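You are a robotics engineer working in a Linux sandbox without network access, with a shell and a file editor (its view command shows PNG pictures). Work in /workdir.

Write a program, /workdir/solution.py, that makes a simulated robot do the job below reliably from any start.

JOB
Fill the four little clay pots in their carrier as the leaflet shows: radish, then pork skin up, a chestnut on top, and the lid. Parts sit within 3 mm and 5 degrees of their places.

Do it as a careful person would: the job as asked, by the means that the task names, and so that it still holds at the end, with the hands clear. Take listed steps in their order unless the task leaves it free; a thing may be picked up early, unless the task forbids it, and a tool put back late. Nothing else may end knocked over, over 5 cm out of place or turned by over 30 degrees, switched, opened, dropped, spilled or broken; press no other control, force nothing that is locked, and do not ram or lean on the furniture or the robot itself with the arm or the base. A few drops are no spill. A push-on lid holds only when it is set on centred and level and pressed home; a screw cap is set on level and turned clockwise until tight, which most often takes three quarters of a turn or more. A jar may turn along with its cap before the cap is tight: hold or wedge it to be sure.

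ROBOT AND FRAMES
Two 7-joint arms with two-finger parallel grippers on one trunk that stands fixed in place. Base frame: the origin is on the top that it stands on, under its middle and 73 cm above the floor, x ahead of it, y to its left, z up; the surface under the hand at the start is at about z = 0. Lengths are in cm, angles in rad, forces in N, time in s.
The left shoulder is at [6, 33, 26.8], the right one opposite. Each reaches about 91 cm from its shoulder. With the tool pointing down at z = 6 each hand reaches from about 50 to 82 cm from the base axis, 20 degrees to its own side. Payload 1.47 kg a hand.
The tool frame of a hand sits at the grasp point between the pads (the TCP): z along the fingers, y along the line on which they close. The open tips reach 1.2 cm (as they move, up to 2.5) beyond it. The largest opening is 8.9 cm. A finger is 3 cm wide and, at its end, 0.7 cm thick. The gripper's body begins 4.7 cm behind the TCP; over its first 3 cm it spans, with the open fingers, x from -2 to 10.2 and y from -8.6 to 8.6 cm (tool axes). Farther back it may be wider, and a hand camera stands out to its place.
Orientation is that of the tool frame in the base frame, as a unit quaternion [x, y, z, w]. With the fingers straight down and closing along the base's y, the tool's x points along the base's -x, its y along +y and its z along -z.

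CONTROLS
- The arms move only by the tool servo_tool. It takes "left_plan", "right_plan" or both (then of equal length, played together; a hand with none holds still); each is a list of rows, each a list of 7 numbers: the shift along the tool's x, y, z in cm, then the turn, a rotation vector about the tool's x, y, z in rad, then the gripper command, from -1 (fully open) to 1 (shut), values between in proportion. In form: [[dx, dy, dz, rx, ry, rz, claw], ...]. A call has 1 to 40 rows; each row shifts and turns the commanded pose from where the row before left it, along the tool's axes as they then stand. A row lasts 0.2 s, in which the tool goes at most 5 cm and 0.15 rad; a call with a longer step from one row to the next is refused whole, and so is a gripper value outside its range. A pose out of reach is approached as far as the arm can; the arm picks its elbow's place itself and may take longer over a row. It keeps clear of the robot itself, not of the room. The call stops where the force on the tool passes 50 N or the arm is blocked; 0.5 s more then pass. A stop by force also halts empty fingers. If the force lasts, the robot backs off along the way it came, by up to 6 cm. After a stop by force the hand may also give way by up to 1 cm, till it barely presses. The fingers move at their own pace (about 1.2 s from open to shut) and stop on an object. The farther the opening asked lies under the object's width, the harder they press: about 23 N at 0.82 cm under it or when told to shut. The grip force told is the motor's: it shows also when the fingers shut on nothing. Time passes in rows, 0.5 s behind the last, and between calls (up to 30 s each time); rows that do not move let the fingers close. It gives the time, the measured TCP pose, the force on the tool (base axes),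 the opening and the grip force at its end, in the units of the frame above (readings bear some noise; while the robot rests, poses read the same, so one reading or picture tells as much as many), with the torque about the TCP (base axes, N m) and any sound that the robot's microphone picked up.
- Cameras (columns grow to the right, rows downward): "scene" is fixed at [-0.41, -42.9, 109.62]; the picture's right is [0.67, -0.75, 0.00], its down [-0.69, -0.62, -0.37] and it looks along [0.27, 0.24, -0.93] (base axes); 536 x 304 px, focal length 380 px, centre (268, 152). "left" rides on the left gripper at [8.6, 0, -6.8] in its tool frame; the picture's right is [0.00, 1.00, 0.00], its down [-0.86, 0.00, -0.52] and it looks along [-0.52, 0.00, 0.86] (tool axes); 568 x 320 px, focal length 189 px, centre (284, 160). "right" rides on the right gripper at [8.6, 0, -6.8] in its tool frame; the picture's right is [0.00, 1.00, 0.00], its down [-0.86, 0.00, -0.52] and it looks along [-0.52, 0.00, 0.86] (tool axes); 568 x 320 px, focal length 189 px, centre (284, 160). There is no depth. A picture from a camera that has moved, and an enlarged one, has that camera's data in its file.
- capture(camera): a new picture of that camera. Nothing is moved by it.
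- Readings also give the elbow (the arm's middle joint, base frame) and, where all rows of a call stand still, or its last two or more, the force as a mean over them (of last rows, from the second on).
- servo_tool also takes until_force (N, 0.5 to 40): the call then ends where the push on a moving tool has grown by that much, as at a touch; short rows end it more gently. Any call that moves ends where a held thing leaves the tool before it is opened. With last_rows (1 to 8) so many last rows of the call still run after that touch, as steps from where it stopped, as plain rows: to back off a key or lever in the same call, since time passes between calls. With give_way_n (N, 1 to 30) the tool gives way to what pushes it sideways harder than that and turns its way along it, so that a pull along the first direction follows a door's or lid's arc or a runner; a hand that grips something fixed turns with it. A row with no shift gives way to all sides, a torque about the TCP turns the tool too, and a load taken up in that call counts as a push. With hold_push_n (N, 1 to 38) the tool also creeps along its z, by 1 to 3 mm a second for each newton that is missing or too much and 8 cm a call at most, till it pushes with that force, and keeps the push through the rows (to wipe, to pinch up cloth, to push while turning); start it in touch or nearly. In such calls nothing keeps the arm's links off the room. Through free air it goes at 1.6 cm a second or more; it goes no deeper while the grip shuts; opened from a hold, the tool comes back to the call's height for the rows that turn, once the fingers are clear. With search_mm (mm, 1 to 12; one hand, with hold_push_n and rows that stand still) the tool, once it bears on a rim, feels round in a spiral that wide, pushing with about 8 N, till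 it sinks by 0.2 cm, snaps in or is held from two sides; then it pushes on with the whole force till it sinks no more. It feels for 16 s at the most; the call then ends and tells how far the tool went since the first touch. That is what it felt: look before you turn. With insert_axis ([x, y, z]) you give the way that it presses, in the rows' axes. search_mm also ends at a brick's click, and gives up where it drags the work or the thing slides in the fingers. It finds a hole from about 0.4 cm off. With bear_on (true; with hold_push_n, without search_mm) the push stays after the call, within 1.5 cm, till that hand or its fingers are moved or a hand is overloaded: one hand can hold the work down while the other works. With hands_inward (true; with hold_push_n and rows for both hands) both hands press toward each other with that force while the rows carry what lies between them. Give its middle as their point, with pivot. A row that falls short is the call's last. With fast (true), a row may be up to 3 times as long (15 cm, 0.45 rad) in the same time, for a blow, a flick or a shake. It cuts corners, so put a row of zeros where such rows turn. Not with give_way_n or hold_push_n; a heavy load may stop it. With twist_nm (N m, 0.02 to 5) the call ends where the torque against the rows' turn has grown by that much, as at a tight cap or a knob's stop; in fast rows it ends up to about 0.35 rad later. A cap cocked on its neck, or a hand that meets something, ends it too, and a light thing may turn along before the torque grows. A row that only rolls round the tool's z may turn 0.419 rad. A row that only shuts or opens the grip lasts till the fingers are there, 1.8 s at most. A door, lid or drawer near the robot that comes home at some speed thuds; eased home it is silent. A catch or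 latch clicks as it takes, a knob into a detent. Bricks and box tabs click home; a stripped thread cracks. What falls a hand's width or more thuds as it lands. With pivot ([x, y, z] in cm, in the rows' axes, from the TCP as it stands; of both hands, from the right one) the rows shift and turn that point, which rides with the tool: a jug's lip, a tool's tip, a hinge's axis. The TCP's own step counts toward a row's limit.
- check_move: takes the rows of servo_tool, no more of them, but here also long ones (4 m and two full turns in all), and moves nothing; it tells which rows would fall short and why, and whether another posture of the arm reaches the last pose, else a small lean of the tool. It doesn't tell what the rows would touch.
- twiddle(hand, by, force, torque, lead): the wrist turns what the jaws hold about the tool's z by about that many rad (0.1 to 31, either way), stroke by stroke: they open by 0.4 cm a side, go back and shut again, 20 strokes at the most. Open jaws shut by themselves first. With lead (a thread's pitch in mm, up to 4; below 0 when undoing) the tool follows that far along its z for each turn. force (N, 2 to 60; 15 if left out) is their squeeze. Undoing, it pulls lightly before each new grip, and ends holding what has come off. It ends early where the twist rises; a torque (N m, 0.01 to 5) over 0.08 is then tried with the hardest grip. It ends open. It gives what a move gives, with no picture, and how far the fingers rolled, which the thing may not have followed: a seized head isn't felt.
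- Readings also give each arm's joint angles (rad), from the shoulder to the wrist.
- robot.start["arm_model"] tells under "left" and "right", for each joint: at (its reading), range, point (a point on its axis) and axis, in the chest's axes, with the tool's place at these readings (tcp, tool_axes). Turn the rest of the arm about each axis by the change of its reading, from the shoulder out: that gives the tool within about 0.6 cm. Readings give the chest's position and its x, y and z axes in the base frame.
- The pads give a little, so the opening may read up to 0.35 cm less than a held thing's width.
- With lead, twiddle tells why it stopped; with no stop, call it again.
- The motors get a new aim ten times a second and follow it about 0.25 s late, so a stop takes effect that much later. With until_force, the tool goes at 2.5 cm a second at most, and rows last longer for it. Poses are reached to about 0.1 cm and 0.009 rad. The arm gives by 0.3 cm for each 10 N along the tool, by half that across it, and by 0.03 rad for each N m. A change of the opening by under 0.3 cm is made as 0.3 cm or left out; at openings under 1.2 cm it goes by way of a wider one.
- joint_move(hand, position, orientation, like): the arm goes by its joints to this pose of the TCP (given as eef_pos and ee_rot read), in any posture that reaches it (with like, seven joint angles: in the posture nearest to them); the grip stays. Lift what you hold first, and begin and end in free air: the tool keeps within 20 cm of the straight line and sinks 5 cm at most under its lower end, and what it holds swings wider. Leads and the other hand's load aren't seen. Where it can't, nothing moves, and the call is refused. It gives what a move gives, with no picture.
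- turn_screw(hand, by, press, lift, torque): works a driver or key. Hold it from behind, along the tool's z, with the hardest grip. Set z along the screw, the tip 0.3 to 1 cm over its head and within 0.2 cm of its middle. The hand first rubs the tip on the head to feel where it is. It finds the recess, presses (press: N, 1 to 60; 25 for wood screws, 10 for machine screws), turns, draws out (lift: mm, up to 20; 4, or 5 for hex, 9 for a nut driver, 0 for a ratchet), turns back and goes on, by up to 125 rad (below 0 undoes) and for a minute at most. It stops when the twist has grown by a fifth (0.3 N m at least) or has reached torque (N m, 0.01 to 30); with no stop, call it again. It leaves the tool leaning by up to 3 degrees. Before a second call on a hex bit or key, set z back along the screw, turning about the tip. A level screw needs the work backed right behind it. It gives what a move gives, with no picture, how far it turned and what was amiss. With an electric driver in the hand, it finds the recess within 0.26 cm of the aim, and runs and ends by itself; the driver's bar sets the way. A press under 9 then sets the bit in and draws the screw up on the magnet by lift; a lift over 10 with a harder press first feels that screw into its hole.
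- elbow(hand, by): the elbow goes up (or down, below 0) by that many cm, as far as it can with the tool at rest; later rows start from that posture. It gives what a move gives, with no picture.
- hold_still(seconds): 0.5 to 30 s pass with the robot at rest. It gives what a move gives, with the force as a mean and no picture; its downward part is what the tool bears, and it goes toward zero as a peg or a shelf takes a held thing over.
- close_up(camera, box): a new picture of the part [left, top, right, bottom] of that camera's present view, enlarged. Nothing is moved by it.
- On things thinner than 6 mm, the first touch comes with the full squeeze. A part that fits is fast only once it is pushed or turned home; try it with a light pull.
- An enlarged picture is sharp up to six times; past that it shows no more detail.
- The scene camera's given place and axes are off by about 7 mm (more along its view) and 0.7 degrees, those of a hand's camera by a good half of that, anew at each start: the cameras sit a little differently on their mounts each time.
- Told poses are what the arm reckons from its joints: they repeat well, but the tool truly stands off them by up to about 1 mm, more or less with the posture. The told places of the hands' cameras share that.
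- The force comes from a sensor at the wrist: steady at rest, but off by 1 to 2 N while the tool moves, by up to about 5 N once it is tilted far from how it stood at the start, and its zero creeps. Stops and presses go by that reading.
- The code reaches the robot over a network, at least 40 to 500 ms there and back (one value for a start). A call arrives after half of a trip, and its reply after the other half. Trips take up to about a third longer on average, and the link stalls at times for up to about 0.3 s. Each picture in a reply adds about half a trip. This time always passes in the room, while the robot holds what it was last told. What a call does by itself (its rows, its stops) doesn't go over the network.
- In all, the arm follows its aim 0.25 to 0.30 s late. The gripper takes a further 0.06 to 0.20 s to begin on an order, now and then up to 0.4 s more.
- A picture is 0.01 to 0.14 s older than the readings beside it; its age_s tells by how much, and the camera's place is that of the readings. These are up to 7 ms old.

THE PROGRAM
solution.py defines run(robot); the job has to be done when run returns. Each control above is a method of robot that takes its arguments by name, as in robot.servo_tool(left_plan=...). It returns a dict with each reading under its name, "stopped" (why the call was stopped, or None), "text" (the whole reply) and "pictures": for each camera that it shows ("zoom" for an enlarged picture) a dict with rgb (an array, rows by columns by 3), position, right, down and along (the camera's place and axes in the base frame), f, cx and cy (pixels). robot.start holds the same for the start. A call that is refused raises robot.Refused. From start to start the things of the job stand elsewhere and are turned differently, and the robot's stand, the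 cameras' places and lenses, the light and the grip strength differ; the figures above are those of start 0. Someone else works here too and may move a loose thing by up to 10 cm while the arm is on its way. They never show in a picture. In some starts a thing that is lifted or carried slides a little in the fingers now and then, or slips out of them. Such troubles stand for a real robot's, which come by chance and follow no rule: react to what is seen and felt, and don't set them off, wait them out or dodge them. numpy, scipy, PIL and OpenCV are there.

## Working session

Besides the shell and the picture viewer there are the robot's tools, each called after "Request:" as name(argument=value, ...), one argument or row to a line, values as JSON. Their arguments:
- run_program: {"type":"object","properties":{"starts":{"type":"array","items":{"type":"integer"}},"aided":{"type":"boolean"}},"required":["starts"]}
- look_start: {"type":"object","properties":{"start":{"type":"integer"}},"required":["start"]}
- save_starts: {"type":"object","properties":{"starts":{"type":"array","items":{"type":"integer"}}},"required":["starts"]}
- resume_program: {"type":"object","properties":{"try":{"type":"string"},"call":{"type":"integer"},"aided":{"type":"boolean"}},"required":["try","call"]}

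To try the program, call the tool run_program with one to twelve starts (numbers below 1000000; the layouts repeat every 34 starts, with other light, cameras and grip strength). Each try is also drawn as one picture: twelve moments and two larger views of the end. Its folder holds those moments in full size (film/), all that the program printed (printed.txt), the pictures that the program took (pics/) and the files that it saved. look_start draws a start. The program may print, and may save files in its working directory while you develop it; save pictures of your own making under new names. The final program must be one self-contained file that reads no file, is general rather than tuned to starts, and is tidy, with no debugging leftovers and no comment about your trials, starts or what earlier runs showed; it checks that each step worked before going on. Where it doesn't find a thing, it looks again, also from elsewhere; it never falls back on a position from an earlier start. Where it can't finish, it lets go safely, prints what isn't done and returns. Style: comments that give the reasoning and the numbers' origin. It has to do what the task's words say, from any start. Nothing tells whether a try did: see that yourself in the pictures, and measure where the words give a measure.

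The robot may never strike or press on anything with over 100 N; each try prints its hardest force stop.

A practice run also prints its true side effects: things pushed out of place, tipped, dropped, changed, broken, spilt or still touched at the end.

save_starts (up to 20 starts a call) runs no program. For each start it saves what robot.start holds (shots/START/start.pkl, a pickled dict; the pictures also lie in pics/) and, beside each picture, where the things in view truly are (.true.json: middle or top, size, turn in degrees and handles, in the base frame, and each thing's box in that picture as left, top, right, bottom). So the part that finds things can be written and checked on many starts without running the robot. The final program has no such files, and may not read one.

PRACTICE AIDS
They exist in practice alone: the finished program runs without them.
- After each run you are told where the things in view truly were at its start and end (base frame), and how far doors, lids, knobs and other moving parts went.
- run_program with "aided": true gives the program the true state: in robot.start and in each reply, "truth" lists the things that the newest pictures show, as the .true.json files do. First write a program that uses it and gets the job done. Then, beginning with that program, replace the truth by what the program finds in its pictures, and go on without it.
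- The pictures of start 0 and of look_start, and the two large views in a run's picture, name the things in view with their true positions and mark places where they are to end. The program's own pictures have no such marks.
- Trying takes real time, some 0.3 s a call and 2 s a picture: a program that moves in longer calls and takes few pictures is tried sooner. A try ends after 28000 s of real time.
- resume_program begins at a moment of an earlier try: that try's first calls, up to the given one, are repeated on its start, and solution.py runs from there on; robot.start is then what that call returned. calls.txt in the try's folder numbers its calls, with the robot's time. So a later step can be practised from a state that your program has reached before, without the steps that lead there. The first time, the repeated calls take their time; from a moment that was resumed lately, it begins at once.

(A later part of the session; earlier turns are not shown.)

```bash
cd /workdir/dev; cat src/c_motion.py
```

```text
# ---------------------------------------------------------------- moving

DOWN = np.diag([-1.0, 1.0, -1.0])
GAP = 1.6           # to keep above things: on the move, the hand sags by up to half of this
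WALL = 14.0         # the window sill begins this far behind the leaflet's foot


def pointing(heading, pitch=0.0):
    """Tool axes: fingers down, the camera looking along `heading`, the fingers leaning that way."""
    return about_z(heading) @ DOWN @ turn((0, -pitch, 0))


def heading_of(T):
    return yaw_of(T[:3, :3] @ DOWN)


def upright_lean(held):
    """The hand's pitch at which a thing with this pose in the tool frame is most nearly upright."""
    return np.arctan2(-held[0, 2], -held[2, 2])


def skin(body, spacing):
    """Points spread over the faces of a convex body."""
    found = []
    for corners in body[ConvexHull(body).simplices]:
        n = int(norm(corners - np.roll(corners, 1, 0)).max() / spacing) + 1
        shares = grid(range(n + 1), range(n + 1)) / n
        shares = shares[shares.sum(1) < 1.001]
        found.append(corners[0] + shares @ (corners[1:] - corners[0]))
    points = np.vstack(found)
    return points[np.unique(np.round(points / spacing * 1.5), axis=0, return_index=True)[1]]


@lru_cache(maxsize=None)
def hand_skin(width):
    bodies = hand_bodies(width)
    return np.vstack(bodies + [skin(b, 0.8 if b[:, 2].max() > 0 else 2.0) for b in bodies])


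@lru_cache(maxsize=None)
def kind_skin(kind):
    return np.vstack([kind.points] + [skin(solid, 1.0) for solid in kind.solids])


@lru_cache(maxsize=None)
def kind_faces(kind):
    return [ConvexHull(solid).equations for solid in kind.solids]


def goes_round(kind, grip, hold):
    """Whether the hand, coming along its fingers, gets to this hold touching only with its pads."""
    clouds = [hand_skin(grip.opening) - (0, 0, back) for back in (0, 1, 2, 3)]
    points = apply(hold, np.vstack(clouds + [hand_skin(round(grip.width + 0.8, 1))]))
    points = points[norm(points - kind.middle) < 7]
    return not any(((points @ faces[:, :3].T + faces[:, 3]).max(1) < 0.2).any()
                   for faces in kind_faces(kind))


class Terrain:
    """A height map of all that the hand must stay above."""
    CELL, CORNER, SHAPE = 0.2, np.array([-30.0, -110.0]), (600, 1100)
    TALL = 200

    def __init__(self, things, leaflet, bases):
        self.heights, self.grown = np.zeros(self.SHAPE, np.float32), {}
        self.mouths = [t.T[:2, 3] for t in things if t.kind is POT]
        x = self.CORNER[0] + self.CELL * np.arange(self.SHAPE[0])[:, None]
        y = self.CORNER[1] + self.CELL * np.arange(self.SHAPE[1])[None]
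        solids = [apply(t.T, solid) for t in things for solid in t.kind.solids]
        for solid in sorted(solids, key=lambda s: s[:, 2].max()):
            cells = np.round((solid[:, :2] - self.CORNER) / self.CELL).astype(np.int32)
            cv2.fillConvexPoly(self.heights, cv2.convexHull(cells[:, ::-1].copy()),
                               float(solid[:, 2].max()))
        behind, beside = x - leaflet[0], abs(y - leaflet[1]) - LEAFLET_HALF
        slope = np.clip((behind + 0.4) / LEAFLET_RUN, 0, LEAFLET_TOP + 1) * (beside < 1.5)
        self.heights = np.maximum(self.heights, slope + self.TALL * (behind > WALL)).astype("f4")
        for base in bases:      # the arms' feet are 6.3 in radius
            self.heights[np.hypot(x - base[0], y - base[1]) < 6.8] = self.TALL

    def under(self, points, margin):
        """The greatest height within `margin` of each point."""
        if margin not in self.grown:
            size = 2 * round(margin / self.CELL) + 1
            disc = cv2.getStructuringElement(cv2.MORPH_ELLIPSE, (size, size))
            self.grown[margin] = cv2.dilate(self.heights, disc)
        cells = np.round((points[..., :2] - self.CORNER) / self.CELL).astype(int)
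        cells = np.clip(cells, 0, np.array(self.SHAPE) - 1)
        return self.grown[margin][cells[..., 0], cells[..., 1]]

    def overlap(self, poses, cloud, margin, floor=0.0):
        """How far each pose has to rise for the cloud to be clear (below 0: its room to sink)."""
        points = cloud @ np.swapaxes(poses[..., :3, :3], -1, -2) + poses[..., None, :3, 3]
        return (np.maximum(self.under(points, margin), floor) - points[..., 2]).max(-1)


class Arm:
    """One arm: where it can go, and smooth moves that end where they should."""

    def __init__(self, robot, side):
        self.robot, self.side = robot, side
        model = robot.start["arm_model"][side]
        self.shoulder = np.array(model["point"][0]) + robot.start["chest position"]
        self.sense = -np.sign(model["axis"][0][2])      # of the last joint against the heading
        self.opening = 8.9
        self.load = None            # what it holds, in the tool frame
        self.grip = None            # and how
        self.lost = None            # what has just slipped out, where it was at that moment
        self.trail = []             # the routes that it has taken
        self.mount = np.zeros(6)    # its camera's error in place and turn
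        self.wood = None            # the top's colour as its camera shows it
        self.saw_carrier = None     # where it found the carrier while it measured `mount`
        self.read(robot.start)
        picture = robot.start["pictures"][side]
        self.eye = inverse(self.T) @ View(picture, self.mount, 0).told
        self.lens = picture["f"], np.array([picture["cx"], picture["cy"]])

    def read(self, reply, aim=None):
        def reading(name):
            return reply[f"{self.side}_{name}"]

        self.T = pose(reading("eef_pos"), Rotation.from_quat(reading("ee_rot")).as_matrix())
        self.width, self.pinch = reading("width"), reading("finger_force")
        self.joints, self.elbow = np.array(reading("joint angles")), np.array(reading("elbow"))
        # Rows go on from the pose last commanded, which the arm holds to about 0.5 mm.
        self.aim = self.T
        if aim is not None:
            off, twist = aim[:3, 3] - self.T[:3, 3], turn_vector(self.T[:3, :3].T @ aim[:3, :3])
            self.aim = pose(self.T[:3, 3] + off * 0.06 / max(norm(off), 0.06),
                            self.T[:3, :3] @ turn(twist * 0.005 / max(norm(twist), 0.005)))

    # The wrist lies 24.7 behind the TCP, and the forearm ends 7.6 beside it.  Upper arm and
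    # forearm span 64.9 when straight and 13.1 when folded; a little less with the elbow swung out.
    # The last joint cannot turn the heading through the arm's own bearing.

    def wrist(self, T):
        return T[..., :3, 3] - 24.7 * T[..., :3, 2] - self.shoulder

    def bearing(self, points):
        return np.arctan2(points[..., 1] - self.shoulder[1], points[..., 0] - self.shoulder[0])

    def twist(self, T):
        x, y, _ = self.wrist(T)
        return (heading_of(T) - np.arctan2(y, x)) % (2 * PI)

    def span(self, T):
        wrist = self.wrist(T)
        along = np.sum(wrist * T[..., :3, 2], -1)
        return np.hypot(np.sqrt(np.maximum(norm(wrist) ** 2 - along ** 2, 0)) - 7.6, along)

    def cramp(self, T):
        """By how much a pose is too near for the arm to take it with its elbow up."""
        return np.maximum(np.maximum(15 - self.span(T), 19 - norm(self.wrist(T)[..., :2])), 0)

    def strain(self, T):
        """A cost for poses near the limits, where a small error may make them impossible."""
        return 0.9 * self.cramp(T) + 6 * max(abs(self.twist(T) - PI) - (PI - 0.6), 0)

    def in_range(self, poses, slack=1.2):
        return np.all((self.cramp(poses) < 5 + slack) & (self.span(poses) < 63.3 + slack))

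    def reaches(self, T):
        """A goal leaves some slack, so that there is always a way up and out of it.
        On the other arm's side the wrist stays ahead of the mast, or the arm would hook round."""
        x, y, _ = self.wrist(T) + self.shoulder
        return self.in_range(T, 0) and abs(self.twist(T) - PI) < PI - 0.2 \
            and (x > 11 or y * self.shoulder[1] > 0)

    def present_twist(self):
        roll = PI + self.sense * self.joints[6]
        return roll + wrap(self.twist(self.aim) - roll)

    def cloud(self):
        points = hand_skin(round(self.width, 1))
        if self.load:
            points = np.vstack([points, apply(self.load.T, kind_skin(self.load.kind))])
        return points

    def curve(self, start, twist, goal, via):
        """Poses from start to goal, bent toward `via`, the wrist turning within its range."""
        ends = np.array([start, goal])
        wrists = self.wrist(ends)
        bearings = self.bearing(ends[:, :3, 3])
        aside = wrap(np.arctan2(wrists[:, 1], wrists[:, 0]) - bearings)
        offsets = (twist, self.twist(goal)) + aside
        a, b = ends[:, :3, 3]
        via = np.r_[via, (a[2] + b[2]) / 2]
        lean, last = (about_z(-heading_of(T)) @ T[:3, :3] for T in ends)
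        tipping = turn_vector(lean.T @ last)
        count = int(max((norm(via - a) + norm(b - via)) / 0.8,
                        np.hypot(np.ptp(offsets), norm(tipping)) / 0.08)) + 4
        t = np.linspace(0, 1, count)[:, None]
        places = (1 - t) ** 2 * a + 2 * t * (1 - t) * via + t ** 2 * b
        headings = self.bearing(places) + offsets[0] + (offsets[1] - offsets[0]) * t[:, 0]
        poses = np.tile(np.eye(4), (count, 1, 1))
        poses[:, :3, :3] = turn(headings[:, None] * (0, 0, 1)) @ lean @ turn(t * tipping)
        poses[:, :3, 3] = places
        return poses

    def crossing(self, start, twist, goal, terrain):
        """The best path from above the start to above the goal, or None.

        A load travels just above what lies in its way, and round tall things where it can,
        so that it has not far to fall.  The empty hand keeps well clear of everything."""
        cloud, middle = self.cloud(), (start[:2, 3] + goal[:2, 3]) / 2
        spread = np.linspace(-36, 36, 9) if apart(start, goal) > 3 else [0]
        vias = sorted(middle + grid(spread, spread), key=lambda via: norm(via - middle))
        for margin, gap in ((0.8, GAP) if self.load else (1.4, GAP + 0.6), (0.2, GAP)):
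            best, least = None, np.inf
            for via in vias:
                path = self.curve(start, twist, goal, via)
                along = np.r_[0, np.cumsum(norm(np.diff(path[:, :2, 3], axis=0)))]
                if along[-1] > least or not self.in_range(path):
                    continue
                z = path[:, 2, 3].copy()
                need = z + terrain.overlap(path, cloud, margin, RIM) + gap
                # A hand that is within the margin of something tall has only to get away from it.
                leaving = np.cumprod(need > Terrain.TALL / 2).astype(bool) & (along < 4)
                need[leaving] = z[leaving]
                if self.load:
                    z[1:-1] = z.min()
                    need = np.maximum(need, z)
                # No dips between obstacles.  The arm cuts corners by up to a row's length,
                # so each climb ends 3 cm early, and none is steeper than 45 degrees.
                need = np.minimum(np.maximum.accumulate(need),
                                  np.maximum.accumulate(need[::-1])[::-1])
                need = (need - np.maximum(abs(along - along[:, None]) - 3, 0)).max(1)
                path[:, 2, 3] = np.maximum(z, need)
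                toll = 1 + 3 * (self.cramp(path) + np.maximum(self.span(path) - 63, 0)) \
                    + (path[:, 2, 3] - z) * (0.4 if self.load else 0.05)
                if self.load:
                    toll += self.hazard(path, terrain)
                cost = np.sum(toll[1:] * np.diff(along))
                if cost < least and path[:, 2, 3].max() < 50 and self.in_range(path):
                    best, least = path, cost
            if best is not None:
                return best
        return None

    def route(self, stops, terrain):
        """Legs (up, across, ..., down) that pass over these poses and end at the last, or None."""
        start, twist, legs = self.aim, self.present_twist(), [[self.aim]]
        for goal in stops:
            path = self.crossing(start, twist, goal, terrain)
            if path is None:
                return None
            legs += [np.array([legs[-1][-1], path[0]]), path]
            start, twist = goal, self.twist(goal)
        return legs[1:] + [np.array([legs[-1][-1], stops[-1]])]

    def stops(self, goal, detour):
        """Between the mast and the arms' feet there is no room to turn.  Detour 1 leaves and
        enters there straight from ahead; detour 2 also passes well in front of the shoulder."""
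        def in_the_open(T, twist):
            out = pose(np.maximum(T[:3, 3], (27, -np.inf, 0)), T[:3, :3])
            twist += wrap(self.twist(out) - twist)
            out[:3, :3] = about_z(np.clip(twist, 0.5, 2 * PI - 0.5) - twist) @ out[:3, :3]
            return [out] * bool(T[0, 3] < 25)

        if detour == 0:
            return [goal]
        height = max(self.aim[2, 3], goal[2, 3])
        hub = pose((self.shoulder[0] + 32, self.shoulder[1], height),
                   pointing((self.present_twist() + self.twist(goal)) / 2))
        return in_the_open(self.aim, self.present_twist()) + [hub] * (detour == 2) \
            + in_the_open(goal, self.twist(goal)) + [goal]

    def hazard(self, path, terrain):
        """A load is kept from over other pots, and from other people's things at both sides."""
        places = (path @ self.load.T)[:, :2, 3]
        ends = places[[0, -1]]
        toll = np.maximum(abs(places[:, 1] - ends[:, 1].mean()) - np.ptp(ends[:, 1]) / 2 - 6, 0)
        for mouth in terrain.mouths:
            if norm(ends - mouth).min() > 3:
                toll += 4 * (norm(places - mouth) < 5.5)
        return toll

    def rows(self, poses):
        claw = float(np.clip(1 - self.opening / 4.45, -1, 1))
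        steps = [inverse(a) @ b for a, b in zip([self.aim] + list(poses), poses)]
        return [[*map(float, s[:3, 3]), *map(float, turn_vector(s[:3, :3])), claw] for s in steps]

    def allows(self, legs, then):
        """Whether the arm itself says that it can follow these legs, and go on to some poses."""
        # A call takes 40 rows: up to 4 crossings of 8, 5 steps up or down, and 3 more poses.
        poses = [leg[i] for leg in legs
                 for i in np.unique(np.linspace(0, len(leg) - 1, 9).astype(int))[1:]]
        try:
            reply = self.robot.check_move(**{f"{self.side}_plan": self.rows(poses + then)})
        except self.robot.Refused:
            return False
        return "every row is in reach" in reply["text"]

    def play(self, poses, **stops):
        """One call.  Gives the reason if it was stopped; a load that has gone is a setback."""
        reply = self.robot.servo_tool(**{f"{self.side}_plan": self.rows(poses)}, **stops)
        self.read(reply, None if reply["stopped"] else poses[-1])
        if self.load and not self.holds():
            print("slip at", np.round(apply(self.T, self.load.middle), 1), self.width, self.pinch, reply["stopped"])  # DBG
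            self.lost, self.load = self.carried(), None
            raise Setback(f"the {self.lost.kind.name} slipped out of the fingers")
        return reply["stopped"]

    def holds(self):
        # The motor also tells a force when the fingers are shut on nothing.
        return self.pinch > 1.5 and self.width > 0.6 * self.grip.width

    def carried(self):
        return Thing(self.load.kind, self.T @ self.load.T, self.load.score)

    def follow(self, legs):
        """Goes along the legs, easing in and out of each: 5 cm and 0.15 rad a row at most."""
        speed, call = 3.0 if self.load else 4.7, []
        for leg in legs:
            steps = [inverse(a) @ b for a, b in zip(leg, leg[1:])]
            turns = np.array([turn_vector(step[:3, :3]) for step in steps])
            shifts = np.array([step[:3, 3] for step in steps])
            effort = np.r_[0, np.cumsum(np.maximum(norm(shifts) / speed, norm(turns) / 0.14))]
            if effort[-1] < 0.004:
                continue
            parts = int(effort[-1] / 24) + 1
            count = int(1.5 * effort[-1] / parts) + 2
            for part in range(parts):
                t = np.arange(1, count + 1) / count
                at = np.interp((part + t * t * (3 - 2 * t)) / parts * effort[-1],
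                               effort, np.arange(len(leg)))
                k = np.minimum(at.astype(int), len(steps) - 1)
                piece = [leg[i] @ pose(s * shifts[i], turn(s * turns[i]))
                         for i, s in zip(k, at - k)]
                if len(call) + count >= 40:
                    self.run(call)
                    call = []
                call += piece + piece[-1:]      # one row at rest: the arm follows a row late
        if call:
            self.run(call)

    def run(self, poses):
        stopped = self.play(poses)
        if stopped or norm(self.T[:3, 3] - poses[-1][:3, 3]) > 0.6:
            raise Setback(f"the {self.side} arm did not get there ({stopped})")

    def straight(self, goal):
        self.follow([np.array([self.aim, goal])])

    def back_off(self, goal):
        """Goes straight toward the goal, as far as the arm can."""
        try:
            self.straight(goal)
        except Setback as setback:
            print("Held up:", setback)

    def swung(self):
        """Turns of the wrist and poses near the foot swing the elbow aside, and there it stays."""
        forward = about_z(self.bearing(self.wrist(self.T) + self.shoulder))
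        return abs((self.elbow - self.shoulder) @ forward[:, 1]) > 11 and self.span(self.T) > 15

    def flipped(self):
        """A strong lean can leave the wrist bent the other way, where it has far less range."""
        return abs(self.joints[4]) > 1.6 or self.joints[5] < 0

    def work_free(self, terrain):
        """An arm that is folded up against itself cannot even rise: it takes a step aside.
        False if there is no need of that, or no such step."""
        if self.allows([], [raised(self.aim, 5)]):
            return False
        for step in np.vstack([ring(8, 4, 8), ring(8, 0.5, 8)]):
            line = np.array([pose(share * step) @ self.aim for share in (0.3, 0.6, 1)])
            if terrain.overlap(line, self.cloud(), 0.6).max() < 0 \
                    and self.allows([], [line[-1], raised(line[-1], 5)]):
                self.straight(line[-1])
                return True
        return False

    def retrace(self):
        """Backs out of a corner along the route that led there.  False if it cannot."""
        legs = [leg[::-1] for leg in self.trail.pop()[::-1]] if self.trail else None
        if not (legs and norm((legs[0][0] - self.aim)[:3, 3]) < 1 and self.allows(legs, [])):
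            return False
        self.follow(legs)
        print("RETRACED", np.round(self.T[:3, 3], 1))  # DBG
        return True

    def attempt(self, ways, terrain, first_try=True):
        """A way is a list of poses.  Goes to the beginning of the first way that the arm
        can follow to its end, and gives that way, or None."""
        for detour in range(3):
            for way in ways[:6 if detour else 16]:
                stops = self.stops(way[0], detour)
                legs = len(stops) > bool(detour) and self.route(stops, terrain)
                if legs and self.allows(legs, way[1:]):
                    print("detour", detour) if detour else 0  # DBG
                    self.follow(legs)
                    self.trail.append(legs)
                    return way
        if ways and first_try and self.work_free(terrain):
            print("FREED")  # DBG
            return self.attempt(ways, terrain, False)
        return None

    def stand_aside(self, bearing, terrain):
        """Goes out to the arm's own side, 45 from the shoulder, where the upper arm stands
        upright, and there brings the joints back to their plain posture."""
        bearing *= np.sign(self.shoulder[1])
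        place = self.shoulder * (1, 1, 0) + about_z(bearing) @ (45, 0, 34)
        twists = np.clip(self.present_twist(), 1, 2 * PI - 1), PI
        if not self.attempt([[pose(place, pointing(bearing + t))] for t in twists], terrain):
            return False
        plain = np.array([-self.sense * bearing, 0, 0, 1.8, 0, 1.4,
                          self.sense * (self.twist(self.T) - PI)])
        print("aside", self.side, "%.1f" % bearing, np.round(self.joints, 1))  # DBG
        for share in (1, 0.5, 1):       # a long way round may have to be made in two goes
            if abs(plain - self.joints)[:3].max() < 0.3 and not self.flipped():
                break
            like = self.joints + share * (plain - self.joints)
            with suppress(self.robot.Refused):
                self.read(self.robot.joint_move(
                    hand=self.side, position=self.T[:3, 3].tolist(), like=like.tolist(),
                    orientation=Rotation.from_matrix(self.T[:3, :3]).as_quat().tolist()))
        print("   now", np.round(self.joints, 1))  # DBG
        return True

    def travel(self, ways, terrain):
        """`attempt`, with an empty hand also after putting the arm's posture right."""
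        if self.load or not ways:
            return self.attempt(ways, terrain)
        if self.swung():
            self.read(self.robot.elbow(hand=self.side, by=40), self.aim)
        if self.swung() or self.flipped():
            self.stand_aside(0.9, terrain)
        way = self.attempt(ways, terrain)
        if way is None and abs(self.joints[2]) > 0.8 and self.stand_aside(0.9, terrain):
            way = self.attempt(ways, terrain)
        return way

    def feel(self, goal, step, force):
        """Goes straight to the goal in short rows; true if it touched something on the way."""
        start = self.aim
        shift, twist = goal[:3, 3] - start[:3, 3], turn_vector(start[:3, :3].T @ goal[:3, :3])
        count = min(int(max(norm(shift) / step, norm(twist) / 0.05)) + 1, 40)
        poses = [pose(start[:3, 3] + t * shift, start[:3, :3] @ turn(t * twist))
                 for t in np.arange(1, count + 1) / count]
        touched = bool(self.play(poses, until_force=force))
        if not touched and norm(self.T[:3, 3] - goal[:3, 3]) > 0.6:
            raise Setback(f"the {self.side} arm fell short")
        return touched

    def jaws(self, opening):
        self.opening = opening
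        self.play([self.aim])

    def grasp(self, grip):
        """Shuts the jaws till they hold, but short of the 7 N that dent food.  Each mm adds 3 N
        and their least step is 3 mm: so after a light touch they open, and go 1 mm farther."""
        self.grip, opening = grip, grip.squeeze
        for _ in range(4):
            self.jaws(max(opening, 0))
            if self.pinch > 2.8:
                break
            light = self.pinch > 0.7
            if light:
                self.jaws(opening + 0.35)
                print("light", opening)  # DBG
            opening -= 0.1 if light else 0.3
        return self.holds() and abs(self.width - grip.width) < 0.35

    def snap(self, point=None, radius=None):
        """A picture: the whole view, or enlarged so as to show `radius` round a point."""
        if point is None:
            picture = self.robot.capture(camera=self.side)["pictures"][self.side]
        else:
            focal, centre = self.lens
            around = apply(inverse(self.T @ self.eye), point) + ring(radius, 0, 4)
            pixels = centre + focal * around[:, :2] / np.maximum(around[:, 2:], 1)
            half = np.clip((np.ptp(pixels, axis=0) / 2 / centre).max(), 1 / 6, 1) * centre
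            middle = np.clip((pixels.max(0) + pixels.min(0)) / 2, half, 2 * centre - half)
            box = [int(round(v)) for v in (*(middle - half), *(middle + half))]
            picture = self.robot.close_up(camera=self.side, box=box)["pictures"]["zoom"]
        if self.wood is None:
            self.wood = wood_tones(View(picture, self.mount, 0))
        hand = [apply(self.T, body) for body in hand_bodies(self.width)[:6]]
        return View(picture, self.mount, self.wood, hand)
```

```bash
cd /workdir/dev; sed -n 1,480p src/d_job.py
```

```text
# ---------------------------------------------------------------- the job

# Ways to look at a thing: (pitch of the hand, angle of the line of sight from the fingers' axis).
# The fingers hide what lies beyond 0.6, and the picture ends at -0.16.
FROM_ABOVE = [(-0.3, 0.33), (0, 0.25), (0.3, 0.25)]
ASLANT = [(0, 0.54), (0.3, 0.45), (-0.3, 0.58)]
HEADINGS = np.arange(24) * PI / 12

# Where an arm looks for parts: ahead of the carrier's middle, and out to the arm's own side.
LOOKOUTS = [(10, 20), (-7, 30), (8, 42), (-12, 10), (14, 0), (-10, -12), (8, -25)]

# Leaning farther than this, the hand's housing or its camera would come down on the top.
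LEANS = -1.05, 0.6

# Both arms reach this place with ease.
BETWEEN_ARMS = np.array([32.0, 0, 0])

# The job allows 0.3 and 5 degrees; the pictures measure to about 0.08 and 1 degree.  Pork is left
# alone longer, as pushing it may move the radish too; a lid that is seated is central anyway.
SHIFT_LIMITS = {POT: 0.2, RADISH: 0.17, PORK: 0.2, CHESTNUT: 0.17, LID: 0.27}
TURN_LIMIT, TILT_LIMIT = np.radians(3.0), np.radians(3.3)


class Job:
    def __init__(self, robot):
        self.robot = robot
        self.arms = {side: Arm(robot, side) for side in ("left", "right")}
        self.arm = self.arms["right"]
        self.carrier = None
        self.leaflet = None                     # the middle of its foot
        self.loose = []                         # the parts that are not in place
        self.stacks = [[] for _ in RECESSES]    # those that are, from the pot up
        self.unchecked = []                     # recesses whose top part has to be looked at
        self.measured = set()                   # (side, recess) where that arm knows the pot
        self.corrections = Counter()            # by (kind, recess, parts in its stack)
        self.duds = []                          # (loose part, the kind of setback that it gave)
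        self.mishaps = []                       # parts as they were last seen before going astray
        self.leads = []                         # those of them that have yet to be followed up
        self.lifted = {}                        # recess: the food for whose sake its pot is out
        self.origin = None                      # the hand's pose when it took its load
        self.doubt = False                      # whether the carrier may have been moved
        self.alarms = set()                     # (kind, recess) for which that was thought before
        self.kind = POT                         # what is being put in
        self.swap_arms = False                  # whether the less handy arm has to do it
        # A picture that shows nothing of use can leave a fit without data: that is a setback too.
        self.setbacks = Setback, robot.Refused, ValueError, cv2.error

    # ---- what is where

    def things(self):
        placed = list(itertools.chain(*self.stacks))
        return [self.carrier] * bool(self.carrier) + placed + self.loose

    def terrain(self, without=()):
        # Till the leaflet has been found, the hands only go back, away from it.
        leaflet = (90, 0) if self.leaflet is None else self.leaflet
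        return Terrain([t for t in self.things() if t not in without], leaflet,
                       [arm.shoulder for arm in self.arms.values()] + [(0, 0)])

    def masks(self, views, thing):
        others = self.things() + ([self.arm.carried()] if self.arm.load else [])
        return [view.free_of(others, thing) for view in views]

    def surface(self, places, views):
        """Height of what a thing would lie on at these places: top, tray, carrier or recess."""
        around = np.zeros(len(places))
        for view in views:
            pixels = view.project(places[:, None] * (1, 1, 0) + ring(2.7, TRAY, 8))
            around = np.maximum(around, sample(view.colours["tray"], pixels).mean(1))
        local = apply(inverse(self.carrier.T), places)[:, :2]
        sunk = norm(local[:, None] - RECESSES[:, :2]).min(1) < 2.0
        return np.where(abs(local).max(1) < 10.6, 2.0 - sunk, TRAY * (around > 0.35))

    def target(self, kind, recess):
        """Where a part belongs.  A pot has 0.27 of play in its recess: the lid has to follow
        it, and the food goes halfway, so that it is central to both."""
        T = self.carrier.T @ pose(RECESSES[recess])
        if kind is not POT:
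            T[:2, 3] += (self.stacks[recess][0].T - T)[:2, 3] * (1 if kind is LID else 0.5)
        T[2, 3] = kind.seat
        return T

    def waiting(self, kind):
        """The recesses where this kind of part comes next."""
        return [i for i, stack in enumerate(self.stacks) if len(stack) == STEPS.index(kind)]

    def next_kind(self):
        return next((kind for kind in STEPS if self.waiting(kind)), None)

    def among_pots(self, thing):
        """Whether food lies on the carrier, but not in a pot."""
        return thing.kind in FOOD \
            and abs(apply(inverse(self.carrier.T), thing.middle)[:2]).max() < 11.5 \
            and all(norm(thing.middle[:2] - s[0].middle[:2]) > 3.5 for s in self.stacks if s)

    def recheck(self, recesses):
        self.unchecked += [i for i in recesses if self.stacks[i] and i not in self.unchecked]

    def lose(self, thing):
        self.mishaps.append(thing)
        self.leads.append(thing)

    def failures(self, thing, *reasons):
        """How often nothing came of a part as it lies now: in all, or for these reasons."""
        return sum(dud.kind is thing.kind and apart(dud.T, thing.T) < 1.5
                   for dud, reason in self.duds if reason in reasons or not reasons)

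    def trust(self, thing):
        """A part is genuine after all.  Two pictures can disagree by the arm's 1 mm of error,
        which spoils a fit; that it did so here now only counts as a plain failure."""
        self.duds = [(dud, None if reason is Mistaken and apart(dud.T, thing.T) < 1.5 else reason)
                     for dud, reason in self.duds]

    def whim(self, thing):
        """A source of small random costs, so that after a failure another way comes first."""
        random, failures = np.random.default_rng(len(self.duds)), self.failures(thing)
        return lambda: failures * random.random()

    def astray(self, thing):
        """Whether a part lies where one of its kind may have fallen."""
        return any(m.kind is thing.kind and apart(m.T, thing.T) < 18 for m in self.mishaps)

    # ---- looking

    def camera_poses(self, point, ways, distance, headings=None):
        """Hand poses that see the point from this far, the handiest first."""
        arm, terrain, cloud, found = self.arm, self.terrain(), hand_skin(8.9), []
        if headings is None:
            headings = np.r_[heading_of(arm.aim), HEADINGS]
        for (rank, (pitch, angle)), heading in itertools.product(enumerate(ways), headings):
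            R = pointing(heading, pitch)
            sight = np.array([-np.sin(angle), 0, np.cos(angle)])
            for back in (0, 3, 6, 10):
                T = pose(point - R @ (arm.eye[:3, 3] + (distance + back) * sight), R)
                if arm.reaches(T) and not arm.cramp(T) \
                        and terrain.overlap(T, cloud, 1.4, RIM) < -GAP:
                    line = point - np.arange(5, distance)[:, None] * (R @ sight)
                    hidden = (terrain.under(line, 0.2) > line[:, 2]).any()
                    swing = abs(arm.twist(T) - arm.present_twist())
                    found.append((swing + 2 * rank + back / 3 + 3 * hidden, T))
                    break
        return cheapest_first(found)

    def view_from(self, poses, point=None, radius=None):
        """A list of one picture, from the first of these poses that works; else an empty one."""
        if self.arm.travel([[T] for T in poses], self.terrain()) is None:
            return []
        if self.arm.opening < 8.9:
            self.arm.jaws(8.9)
        return [self.arm.snap(point, radius)]

    def look(self, thing, *ways_in_turn, spare=1.0, distance=13):
        """Enlarged pictures of a thing, one for each list of ways."""
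        kind, views = thing.kind, []
        for ways in ways_in_turn:
            views += self.view_from(self.camera_poses(thing.middle, ways, distance + kind.radius),
                                    thing.middle, norm(kind.points - kind.middle).max() + spare)
        if not views:
            raise OutOfReach(f"found no way to look at the {kind.name}")
        return views

    def wide_view(self, point, distance=38):
        ways = [(-0.3, 0.4), (0, 0.4), (0.3, 0.4)]
        return self.view_from(self.camera_poses(np.r_[point[:2], 0], ways, distance))

    def fit_carrier(self, views):
        masks = self.masks(views, self.carrier)
        return fit(self.carrier, views, masks, ON_A_SURFACE, (0.6, 0.4, 0.3))

    def carrier_stays(self, views):
        """In place, 0.55 to 0.9 of the outline of carrier and pots lies on edges in the
        pictures; a centimetre or more away, 0.2 to 0.4 of it does."""
        seen = [fit(thing, views, self.masks(views, thing), IN_PLACE, (0.3, 0.15))
                for thing in [self.carrier] + [stack[0] for stack in self.stacks if stack]]
        print("stays %.2f" % (sum(t.score * t.extent for t in seen) / max(sum(t.extent for t in seen), 1)))  # DBG
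        return sum((thing.score - 0.47) * thing.extent for thing in seen) > 0

    def spot_carrier(self, views, centre, yaw):
        """Searches these pictures for the carrier, within 25 cm and 45 degrees of a guess."""
        probes = carrier_probes([bool(stack) for stack in self.stacks])
        far, near = np.arange(-25, 25, 0.7), np.arange(-1, 1.1, 0.25)
        wide = grid(centre[0] + far[abs(far) < 16], centre[1] + far, yaw + np.arange(-6, 7) * 0.12)
        (x, y, yaw), _ = best_placing(views, probes, wide)
        (x, y, yaw), value = best_placing(views, probes, grid(x + near, y + near, yaw + near / 10))
        print("carrier", np.round([x, y, np.degrees(yaw), value], 2))  # DBG
        if value > 0.6:
            self.move_carrier(pose((x, y, 0), about_z(yaw)))
            self.move_carrier(self.fit_carrier(views).T)
        return value > 0.6

    def check_carrier(self):
        """Finds the carrier, wherever it may have been moved to, and measures it anew."""
        old, views = self.carrier.T, []
        for aside in (0, 12, -12):
            views += self.wide_view(old[:2, 3] + (0, aside))
            if not views:
                continue
            if self.carrier_stays(views) or self.spot_carrier(views, old[:2, 3], yaw_of(old)):
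                self.detect(views)
                seen = self.fit_carrier(self.look(self.carrier, FROM_ABOVE, ASLANT))
                print("carrier anew", show(seen), "moved %.2f" % apart(seen.T, old))  # DBG
                moved = apart(seen.T, old) > 0.1 or abs(wrap(yaw_of(seen.T) - yaw_of(old))) > 0.01
                self.move_carrier(seen.T if moved else old)
                self.measured.clear()
                self.recheck(range(4) if moved else ())
                self.doubt = seen.score < 0.4
                if not self.doubt:
                    return
        raise Setback("the carrier is not in sight")

    def move_carrier(self, T):
        """What stands in the carrier moves with it."""
        T = pose(T[:3, 3] * (1, 1, 0), about_z(yaw_of(T)))
        for thing in itertools.chain(*self.stacks):
            thing.T = T @ inverse(self.carrier.T) @ thing.T
        self.carrier = Thing(CARRIER, T)

    def spot_leaflet(self, views):
        """From above the fingers hide its ends, so it is also looked at from the front."""
        x, y = self.carrier.T[:2, 3]
        for aside in (-8, 8):
            point = np.array([x + 20, y + aside, 0])
            poses = self.camera_poses(point, [(0.5, 0.25), (0.3, 0.3)], 42, (0.1, -0.2, 0.4))
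            views = views + self.view_from(poses)
        near = grid(np.arange(x + 8, x + 40, 0.4), np.arange(y - 25, y + 25, 0.5), (0,))
        (x, y, _), value = best_placing(views, leaflet_probes(), near)
        print("leaflet", np.round([x, y, value], 2))  # DBG
        found = value > 1.55    # the true place scores 2 or more, its best rival 1.5
        if found:
            self.leaflet = (x, y)
        return found

    def detect(self, views, wanted=None):
        """Brings the list of loose parts up to date, as far as these pictures show them."""
        if not views:
            return
        x, y = self.leaflet
        # The top's near edge is at x = -8; the darkness beyond it can pass for any colour.
        places = grid(np.arange(-4, x + WALL, 0.5), np.arange(y - 65, y + 60, 0.5), (0,))
        places = places[(places[:, 0] < x - 1) | (abs(places[:, 1] - y) > LEAFLET_HALF + 1)]
        masks = [view.free.copy() for view in views]
        leaflet = on_leaflet((-LEAFLET_HALF, LEAFLET_HALF), (0, LEAFLET_TOP)) + (x, y, 0)
        for view, free in zip(views, masks):
            view.paint(free, leaflet, 0.8)
            for thing in itertools.chain(*self.stacks):
                view.paint(free, apply(thing.T, thing.kind.points), 0.2)
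        found, kinds = [], STEPS[min(map(len, self.stacks)):]
        # Once a food is all in, what looked like it was gloss, or else is too low to matter.
        self.loose = [thing for thing in self.loose if thing.kind in kinds + [POT]]
        for kind in kinds:
            attitudes = [about_z(yaw_of(self.carrier.T))]
            if kind is wanted and any(m.kind is kind for m in self.mishaps):    # on its side, too
                attitudes += [about_z(k * PI / 4) @ turn((PI / 2, 0, 0)) for k in range(4)]
            hint, colour = np.zeros(len(places), bool), kind.colour_at(attitudes[-1])
            for view, free in zip(views, masks):
                pixels = view.project(places + kind.middle + (0, 0, TRAY))
                hint |= view.sees(pixels, free) & (sample(view.colours[colour], pixels) > 0.6)
            spots = places[hint]
            if len(spots) == 0:
                continue
            spots[:, 2] = self.surface(spots, views)
            for rank, R in enumerate(attitudes):
                origins = spots - R @ kind.middle * (1, 1, 0) - (0, 0, (kind.points @ R[2]).min())
                values = match_views(kind, R, origins, views, masks)[0] - 0.1 * bool(rank)
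                while values.max() > 0.4:
                    k = values.argmax()
                    found.append(Thing(kind, pose(origins[k], R), values[k]))
                    values[norm(spots - spots[k]) < 1.5 * kind.radius] = 0
        kept, steps = [], (-0.7, 0, 0.7)
        for old in self.loose:
            clear = [np.minimum(a, b) for a, b in zip(masks, self.masks(views, old))]
            near = old.T[:3, 3] + grid(steps, steps, (0,))
            values, shown = match_views(old.kind, old.T[:3, :3], near, views, clear)
            if shown.min() < 0.8:
                kept.append(old)
            elif values.max() > 0.4:
                old.score = (old.score + values.max()) / 2
                kept.append(old)
            elif self.promise(old) > 1.05:
                self.mishaps.append(old)        # someone has moved it

        def rank(thing):
            """Big parts explain their pixels first: a bit of a lid looks much like pork."""
            return thing.score + 0.1 * thing.kind.radius + 0.15 * (thing in kept) \
                + 0.25 * (thing.kind is wanted)

        self.loose = []
        pots = [stack[0] for stack in self.stacks if stack]
        for thing in sorted(kept + found, key=rank, reverse=True):
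            if any(apart(thing.T, t.T) < 0.75 * (thing.kind.radius + t.kind.radius)
                   for t in self.loose + pots):
                continue
            value, _ = match_views(thing.kind, thing.T[:3, :3], thing.T[None, :3, 3], views, masks)
            if thing in kept or value[0] > 0.4:
                self.loose.append(thing)
                for view, free in zip(views, masks):
                    view.paint(free, apply(thing.T, thing.kind.points), 0.3)

    def lookouts(self):
        side = np.sign(self.arm.shoulder[1])
        return self.carrier.T[:2, 3] + np.array(LOOKOUTS) * (1, side)

    # ---- getting ready

    def park(self):
        """The arm swings out and back: only then is its shoulder's housing clear of the work."""
        terrain = self.terrain()
        while not any([self.arm.stand_aside(bearing, terrain) for bearing in (1.2, 2.2)]):
            if not self.arm.retrace():
                raise Setback(f"could not park the {self.arm.side} arm")

    def take_arm(self, side):
        old, new = self.arm, self.arms[side]
        if new is not old:
            self.park()
            self.arm = new
            # Each arm reckons its place up to 1 mm off, so each goes by its own measurement.
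            if old.saw_carrier is not None and new.saw_carrier is not None:
                bias = new.saw_carrier - old.saw_carrier
                self.move_carrier(pose(bias * (norm(bias) < 0.3)) @ self.carrier.T)

    def find_station(self):
        """The hands go up and back, where nothing stands, and the left one looks ahead."""
        for arm in (self.arms["right"], self.arms["left"]):
            x, y, _ = arm.aim[:3, 3]
            arm.back_off(pose((min(x, 38), y, 33), arm.aim[:3, :3]))
        self.take_arm("left")
        views = []
        for y in (-5, -17, 10):
            self.arm.wood = None
            poses = self.camera_poses(np.array([30, y, 0]), [(-0.2, 0.4)], 42, (0.1, 0.5))
            views += self.view_from(poses)
            # Of the carrier's four equal turns, the leaflet's has the ears running left to right.
            if views and self.spot_carrier(views, (30, y), -PI / 2) and self.spot_leaflet(views):
                return self.detect(views)
        raise Setback("the carrier and the leaflet are not in sight")

    def calibrate(self):
        """Six looks at the empty carrier, from three sides and two heights, off its middle."""
        arm, views = self.arm, []
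        if arm.wood is None:
            self.detect(self.wide_view(self.carrier.T[:2, 3] + (0, -10)))
        centre = self.carrier.T[:3, 3] + (0, 0, 2)
        stations = [(1.3, 30, 0.5, 8), (3.1, 30, 0.35, -8), (4.9, 30, 0.5, 7),
                    (4.9, 22, 0.4, -5), (3.1, 22, 0.45, 5), (1.3, 22, 0.4, -5)]
        for twist, distance, angle, aside in stations[::1 if arm.present_twist() < PI else -1]:
            heading = arm.bearing(centre) + twist
            point = centre + about_z(heading) @ (0, aside, 0)
            headings = heading + np.array([0, 0.5, -0.5])
            poses = self.camera_poses(point, [(0, angle)], distance, headings)
            views += self.view_from(poses, centre, 10)
        if len(views) < 4:
            raise Setback("could not get round the carrier")
        mount, T, share = fit_mount(views, self.carrier)
        print("mount", arm.side, np.round(mount, 4), np.round(T[:2, 3], 2), np.degrees(yaw_of(T)), share)  # DBG
        if share < 0.85:
            self.doubt = True
            raise Setback("the pictures of the carrier do not agree")
        arm.mount, arm.saw_carrier = mount, T[:3, 3]
        self.move_carrier(T)
        self.detect([view for spot in self.lookouts()[:2] for view in self.wide_view(spot, 40)])

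    # ---- taking a part

    def promise(self, thing):
        """Other people's things can look like a part, but lie far out, and not on a tray."""
        likely = self.astray(thing) or (abs(thing.T[2, 3] - TRAY) < 0.25) == (thing.kind in FOOD)
        return thing.score - 0.004 * apart(thing.T, self.carrier.T) + 0.5 * likely \
            - 0.08 * self.failures(thing) - 0.32 * self.failures(thing, Mistaken)

    def choose(self, kind):
        """Of as many likely parts as are still needed, the nearest that has given least trouble."""
        found = sorted((t for t in self.loose if t.kind is kind), key=self.promise, reverse=True)
        found = [t for t in found[:len(self.waiting(kind))]
                 if self.promise(t) > min(0.8, self.promise(found[0]) - 0.01)]
        return min(found, default=None,
                   key=lambda t: (self.failures(t), apart(t.T, self.carrier.T)))

    def find_part(self, kind):
        """A loose part of this kind as it lies now; looks all round if none is likely."""
        guess, centre = self.choose(kind), self.carrier.T[:2, 3]
        views = self.wide_view(centre if guess is None else (centre + guess.T[:2, 3]) / 2, 34)
        if not (views and self.carrier_stays(views)):
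            self.check_carrier()
        self.detect(views)
        for spot in self.lookouts():
            guess = self.choose(kind)
            if guess and self.promise(guess) > 0.8:
                break
            self.detect(self.wide_view(spot, 30), kind)
        guess = self.choose(kind)
        if guess is None or self.promise(guess) < 0.8:
            for mishap in self.mishaps[::-1]:
                if mishap.kind is kind and self.failures(mishap) < 2:
                    self.duds.append((mishap, None))
                    self.leads.append(mishap)
                    raise Setback(f"a {kind.name} is still lost")
        if guess is None:
            raise OutOfReach(f"no {kind.name} is in sight")
        return guess

    def examine(self, guess):
        """The exact pose of a loose part, and the close pictures that show it."""
        kind = guess.kind
        if tilt_of(guess.T) > 0.12 or self.among_pots(guess):
            self.lose(guess)
            raise Setback(f"the {kind.name} does not stand upright in the open")
        # An unlikely one may lie among tall things of other people: the hand keeps well above it.
        unlikely = self.promise(guess) < 0.8
        views = self.look(guess, FROM_ABOVE, ASLANT, spare=2.2 if kind is CHESTNUT else 1,
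                          distance=25 if unlikely else 13)
        thing = locate(guess, views, self.masks(views, guess))
        print("examine", show(guess), show(thing))  # DBG
        self.loose.remove(guess)
        floor = self.surface(thing.T[None, :3, 3], views)[0]
        colour = match_views(kind, thing.T[:3, :3], thing.T[None, :3, 3], views)[0][0]
        print("   skin %.2f" % skin_side(thing, views) if kind is PORK else "  ", "match %.2f floor %.2f" % (colour, thing.T[2, 3] - floor))  # DBG
        # A flat look-alike fits only by sinking into the top.
        genuine = thing.score > kind.sure + 0.05 * unlikely and colour > 0.55 \
            and thing.T[2, 3] > -0.22
        if not genuine or kind is PORK and skin_side(thing, views) < 0:
            if self.promise(guess) > 1.05 \
                    or self.astray(guess) and not self.failures(guess, Mistaken):
                self.lose(guess)
            raise Mistaken(f"the {kind.name} does not lie as it seemed to")
        if abs(thing.T[2, 3] - floor) < 0.25:
            thing.T[2, 3] = floor
        self.loose.append(thing)
        return thing, views

    def room(self, T, width, terrain, floor=0.0):
        """The widest margin that the hand keeps all round at this pose; 0 if it does not fit."""
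        margins = (1.4, 0.6, 0.2) if self.arm.reaches(T) else ()
        return next((m for m in margins if terrain.overlap(T, hand_skin(width), m, floor) < 0), 0)

    def set_downs(self, held, target, terrain, twist):
        """(cost, hand pose) for each way to put a thing, held like this, on its target."""
        arm, kind, found = self.arm, held.kind, []
        if kind.period:
            turns = np.arange(0, 2 * PI - 0.1, kind.period)
        else:
            headings = np.r_[HEADINGS, arm.bearing(target[:3, 3]) + twist]
            turns = headings - heading_of(inverse(held.T)) - yaw_of(target)
        for angle in turns:
            T = target @ pose(R=about_z(angle)) @ inverse(held.T)
            room = self.room(T, kind.grips[0].release, terrain)
            if room:
                found.append((0.5 * abs(arm.twist(T) - twist) + 0.3 / room + arm.strain(T), T))
        return found

    def grasps(self, thing, views=(), recess=None):
        """Ways (above, round it) to take an upright thing, best first.
        With a recess, only such that it can then be put in its place there."""
        arm, kind, grip, found = self.arm, thing.kind, thing.kind.grips[0], []
        stacked = [t for stack in self.stacks for t in stack if apart(t.T, thing.T) < 1.5]
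        terrain = self.terrain([thing] + stacked)
        if recess is not None:
            target = self.target(kind, recess)
            at_target = self.terrain([thing] + self.stacks[recess])
        whim = self.whim(thing)
        # Leaning the fingers takes the wrist out from the arm's foot.  A pot's bore allows little.
        for pitch in (0, 0.12, -0.12) if kind in FOOD else (0, 0.3, -0.3, 0.55, -0.55):
            for yaw in grip.yaws:
                hold = grip.hold(yaw, pitch)
                T = thing.T @ hold
                room = self.room(T, grip.opening, terrain)
                if not room:
                    continue
                cost = 0.3 * abs(arm.twist(T) - arm.present_twist()) + 0.3 / room + arm.strain(T) \
                    + abs(pitch) * (14 if kind in FOOD else 6) + whim()
                if recess is not None:
                    held = Thing(kind, inverse(hold))
                    ways = self.set_downs(held, target, at_target, arm.twist(T))
                    if not ways:
                        continue
                    cost += min(cost for cost, _ in ways)
                if kind is POT:
                    cost += abs(wrap(np.radians(yaw), PI))
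```

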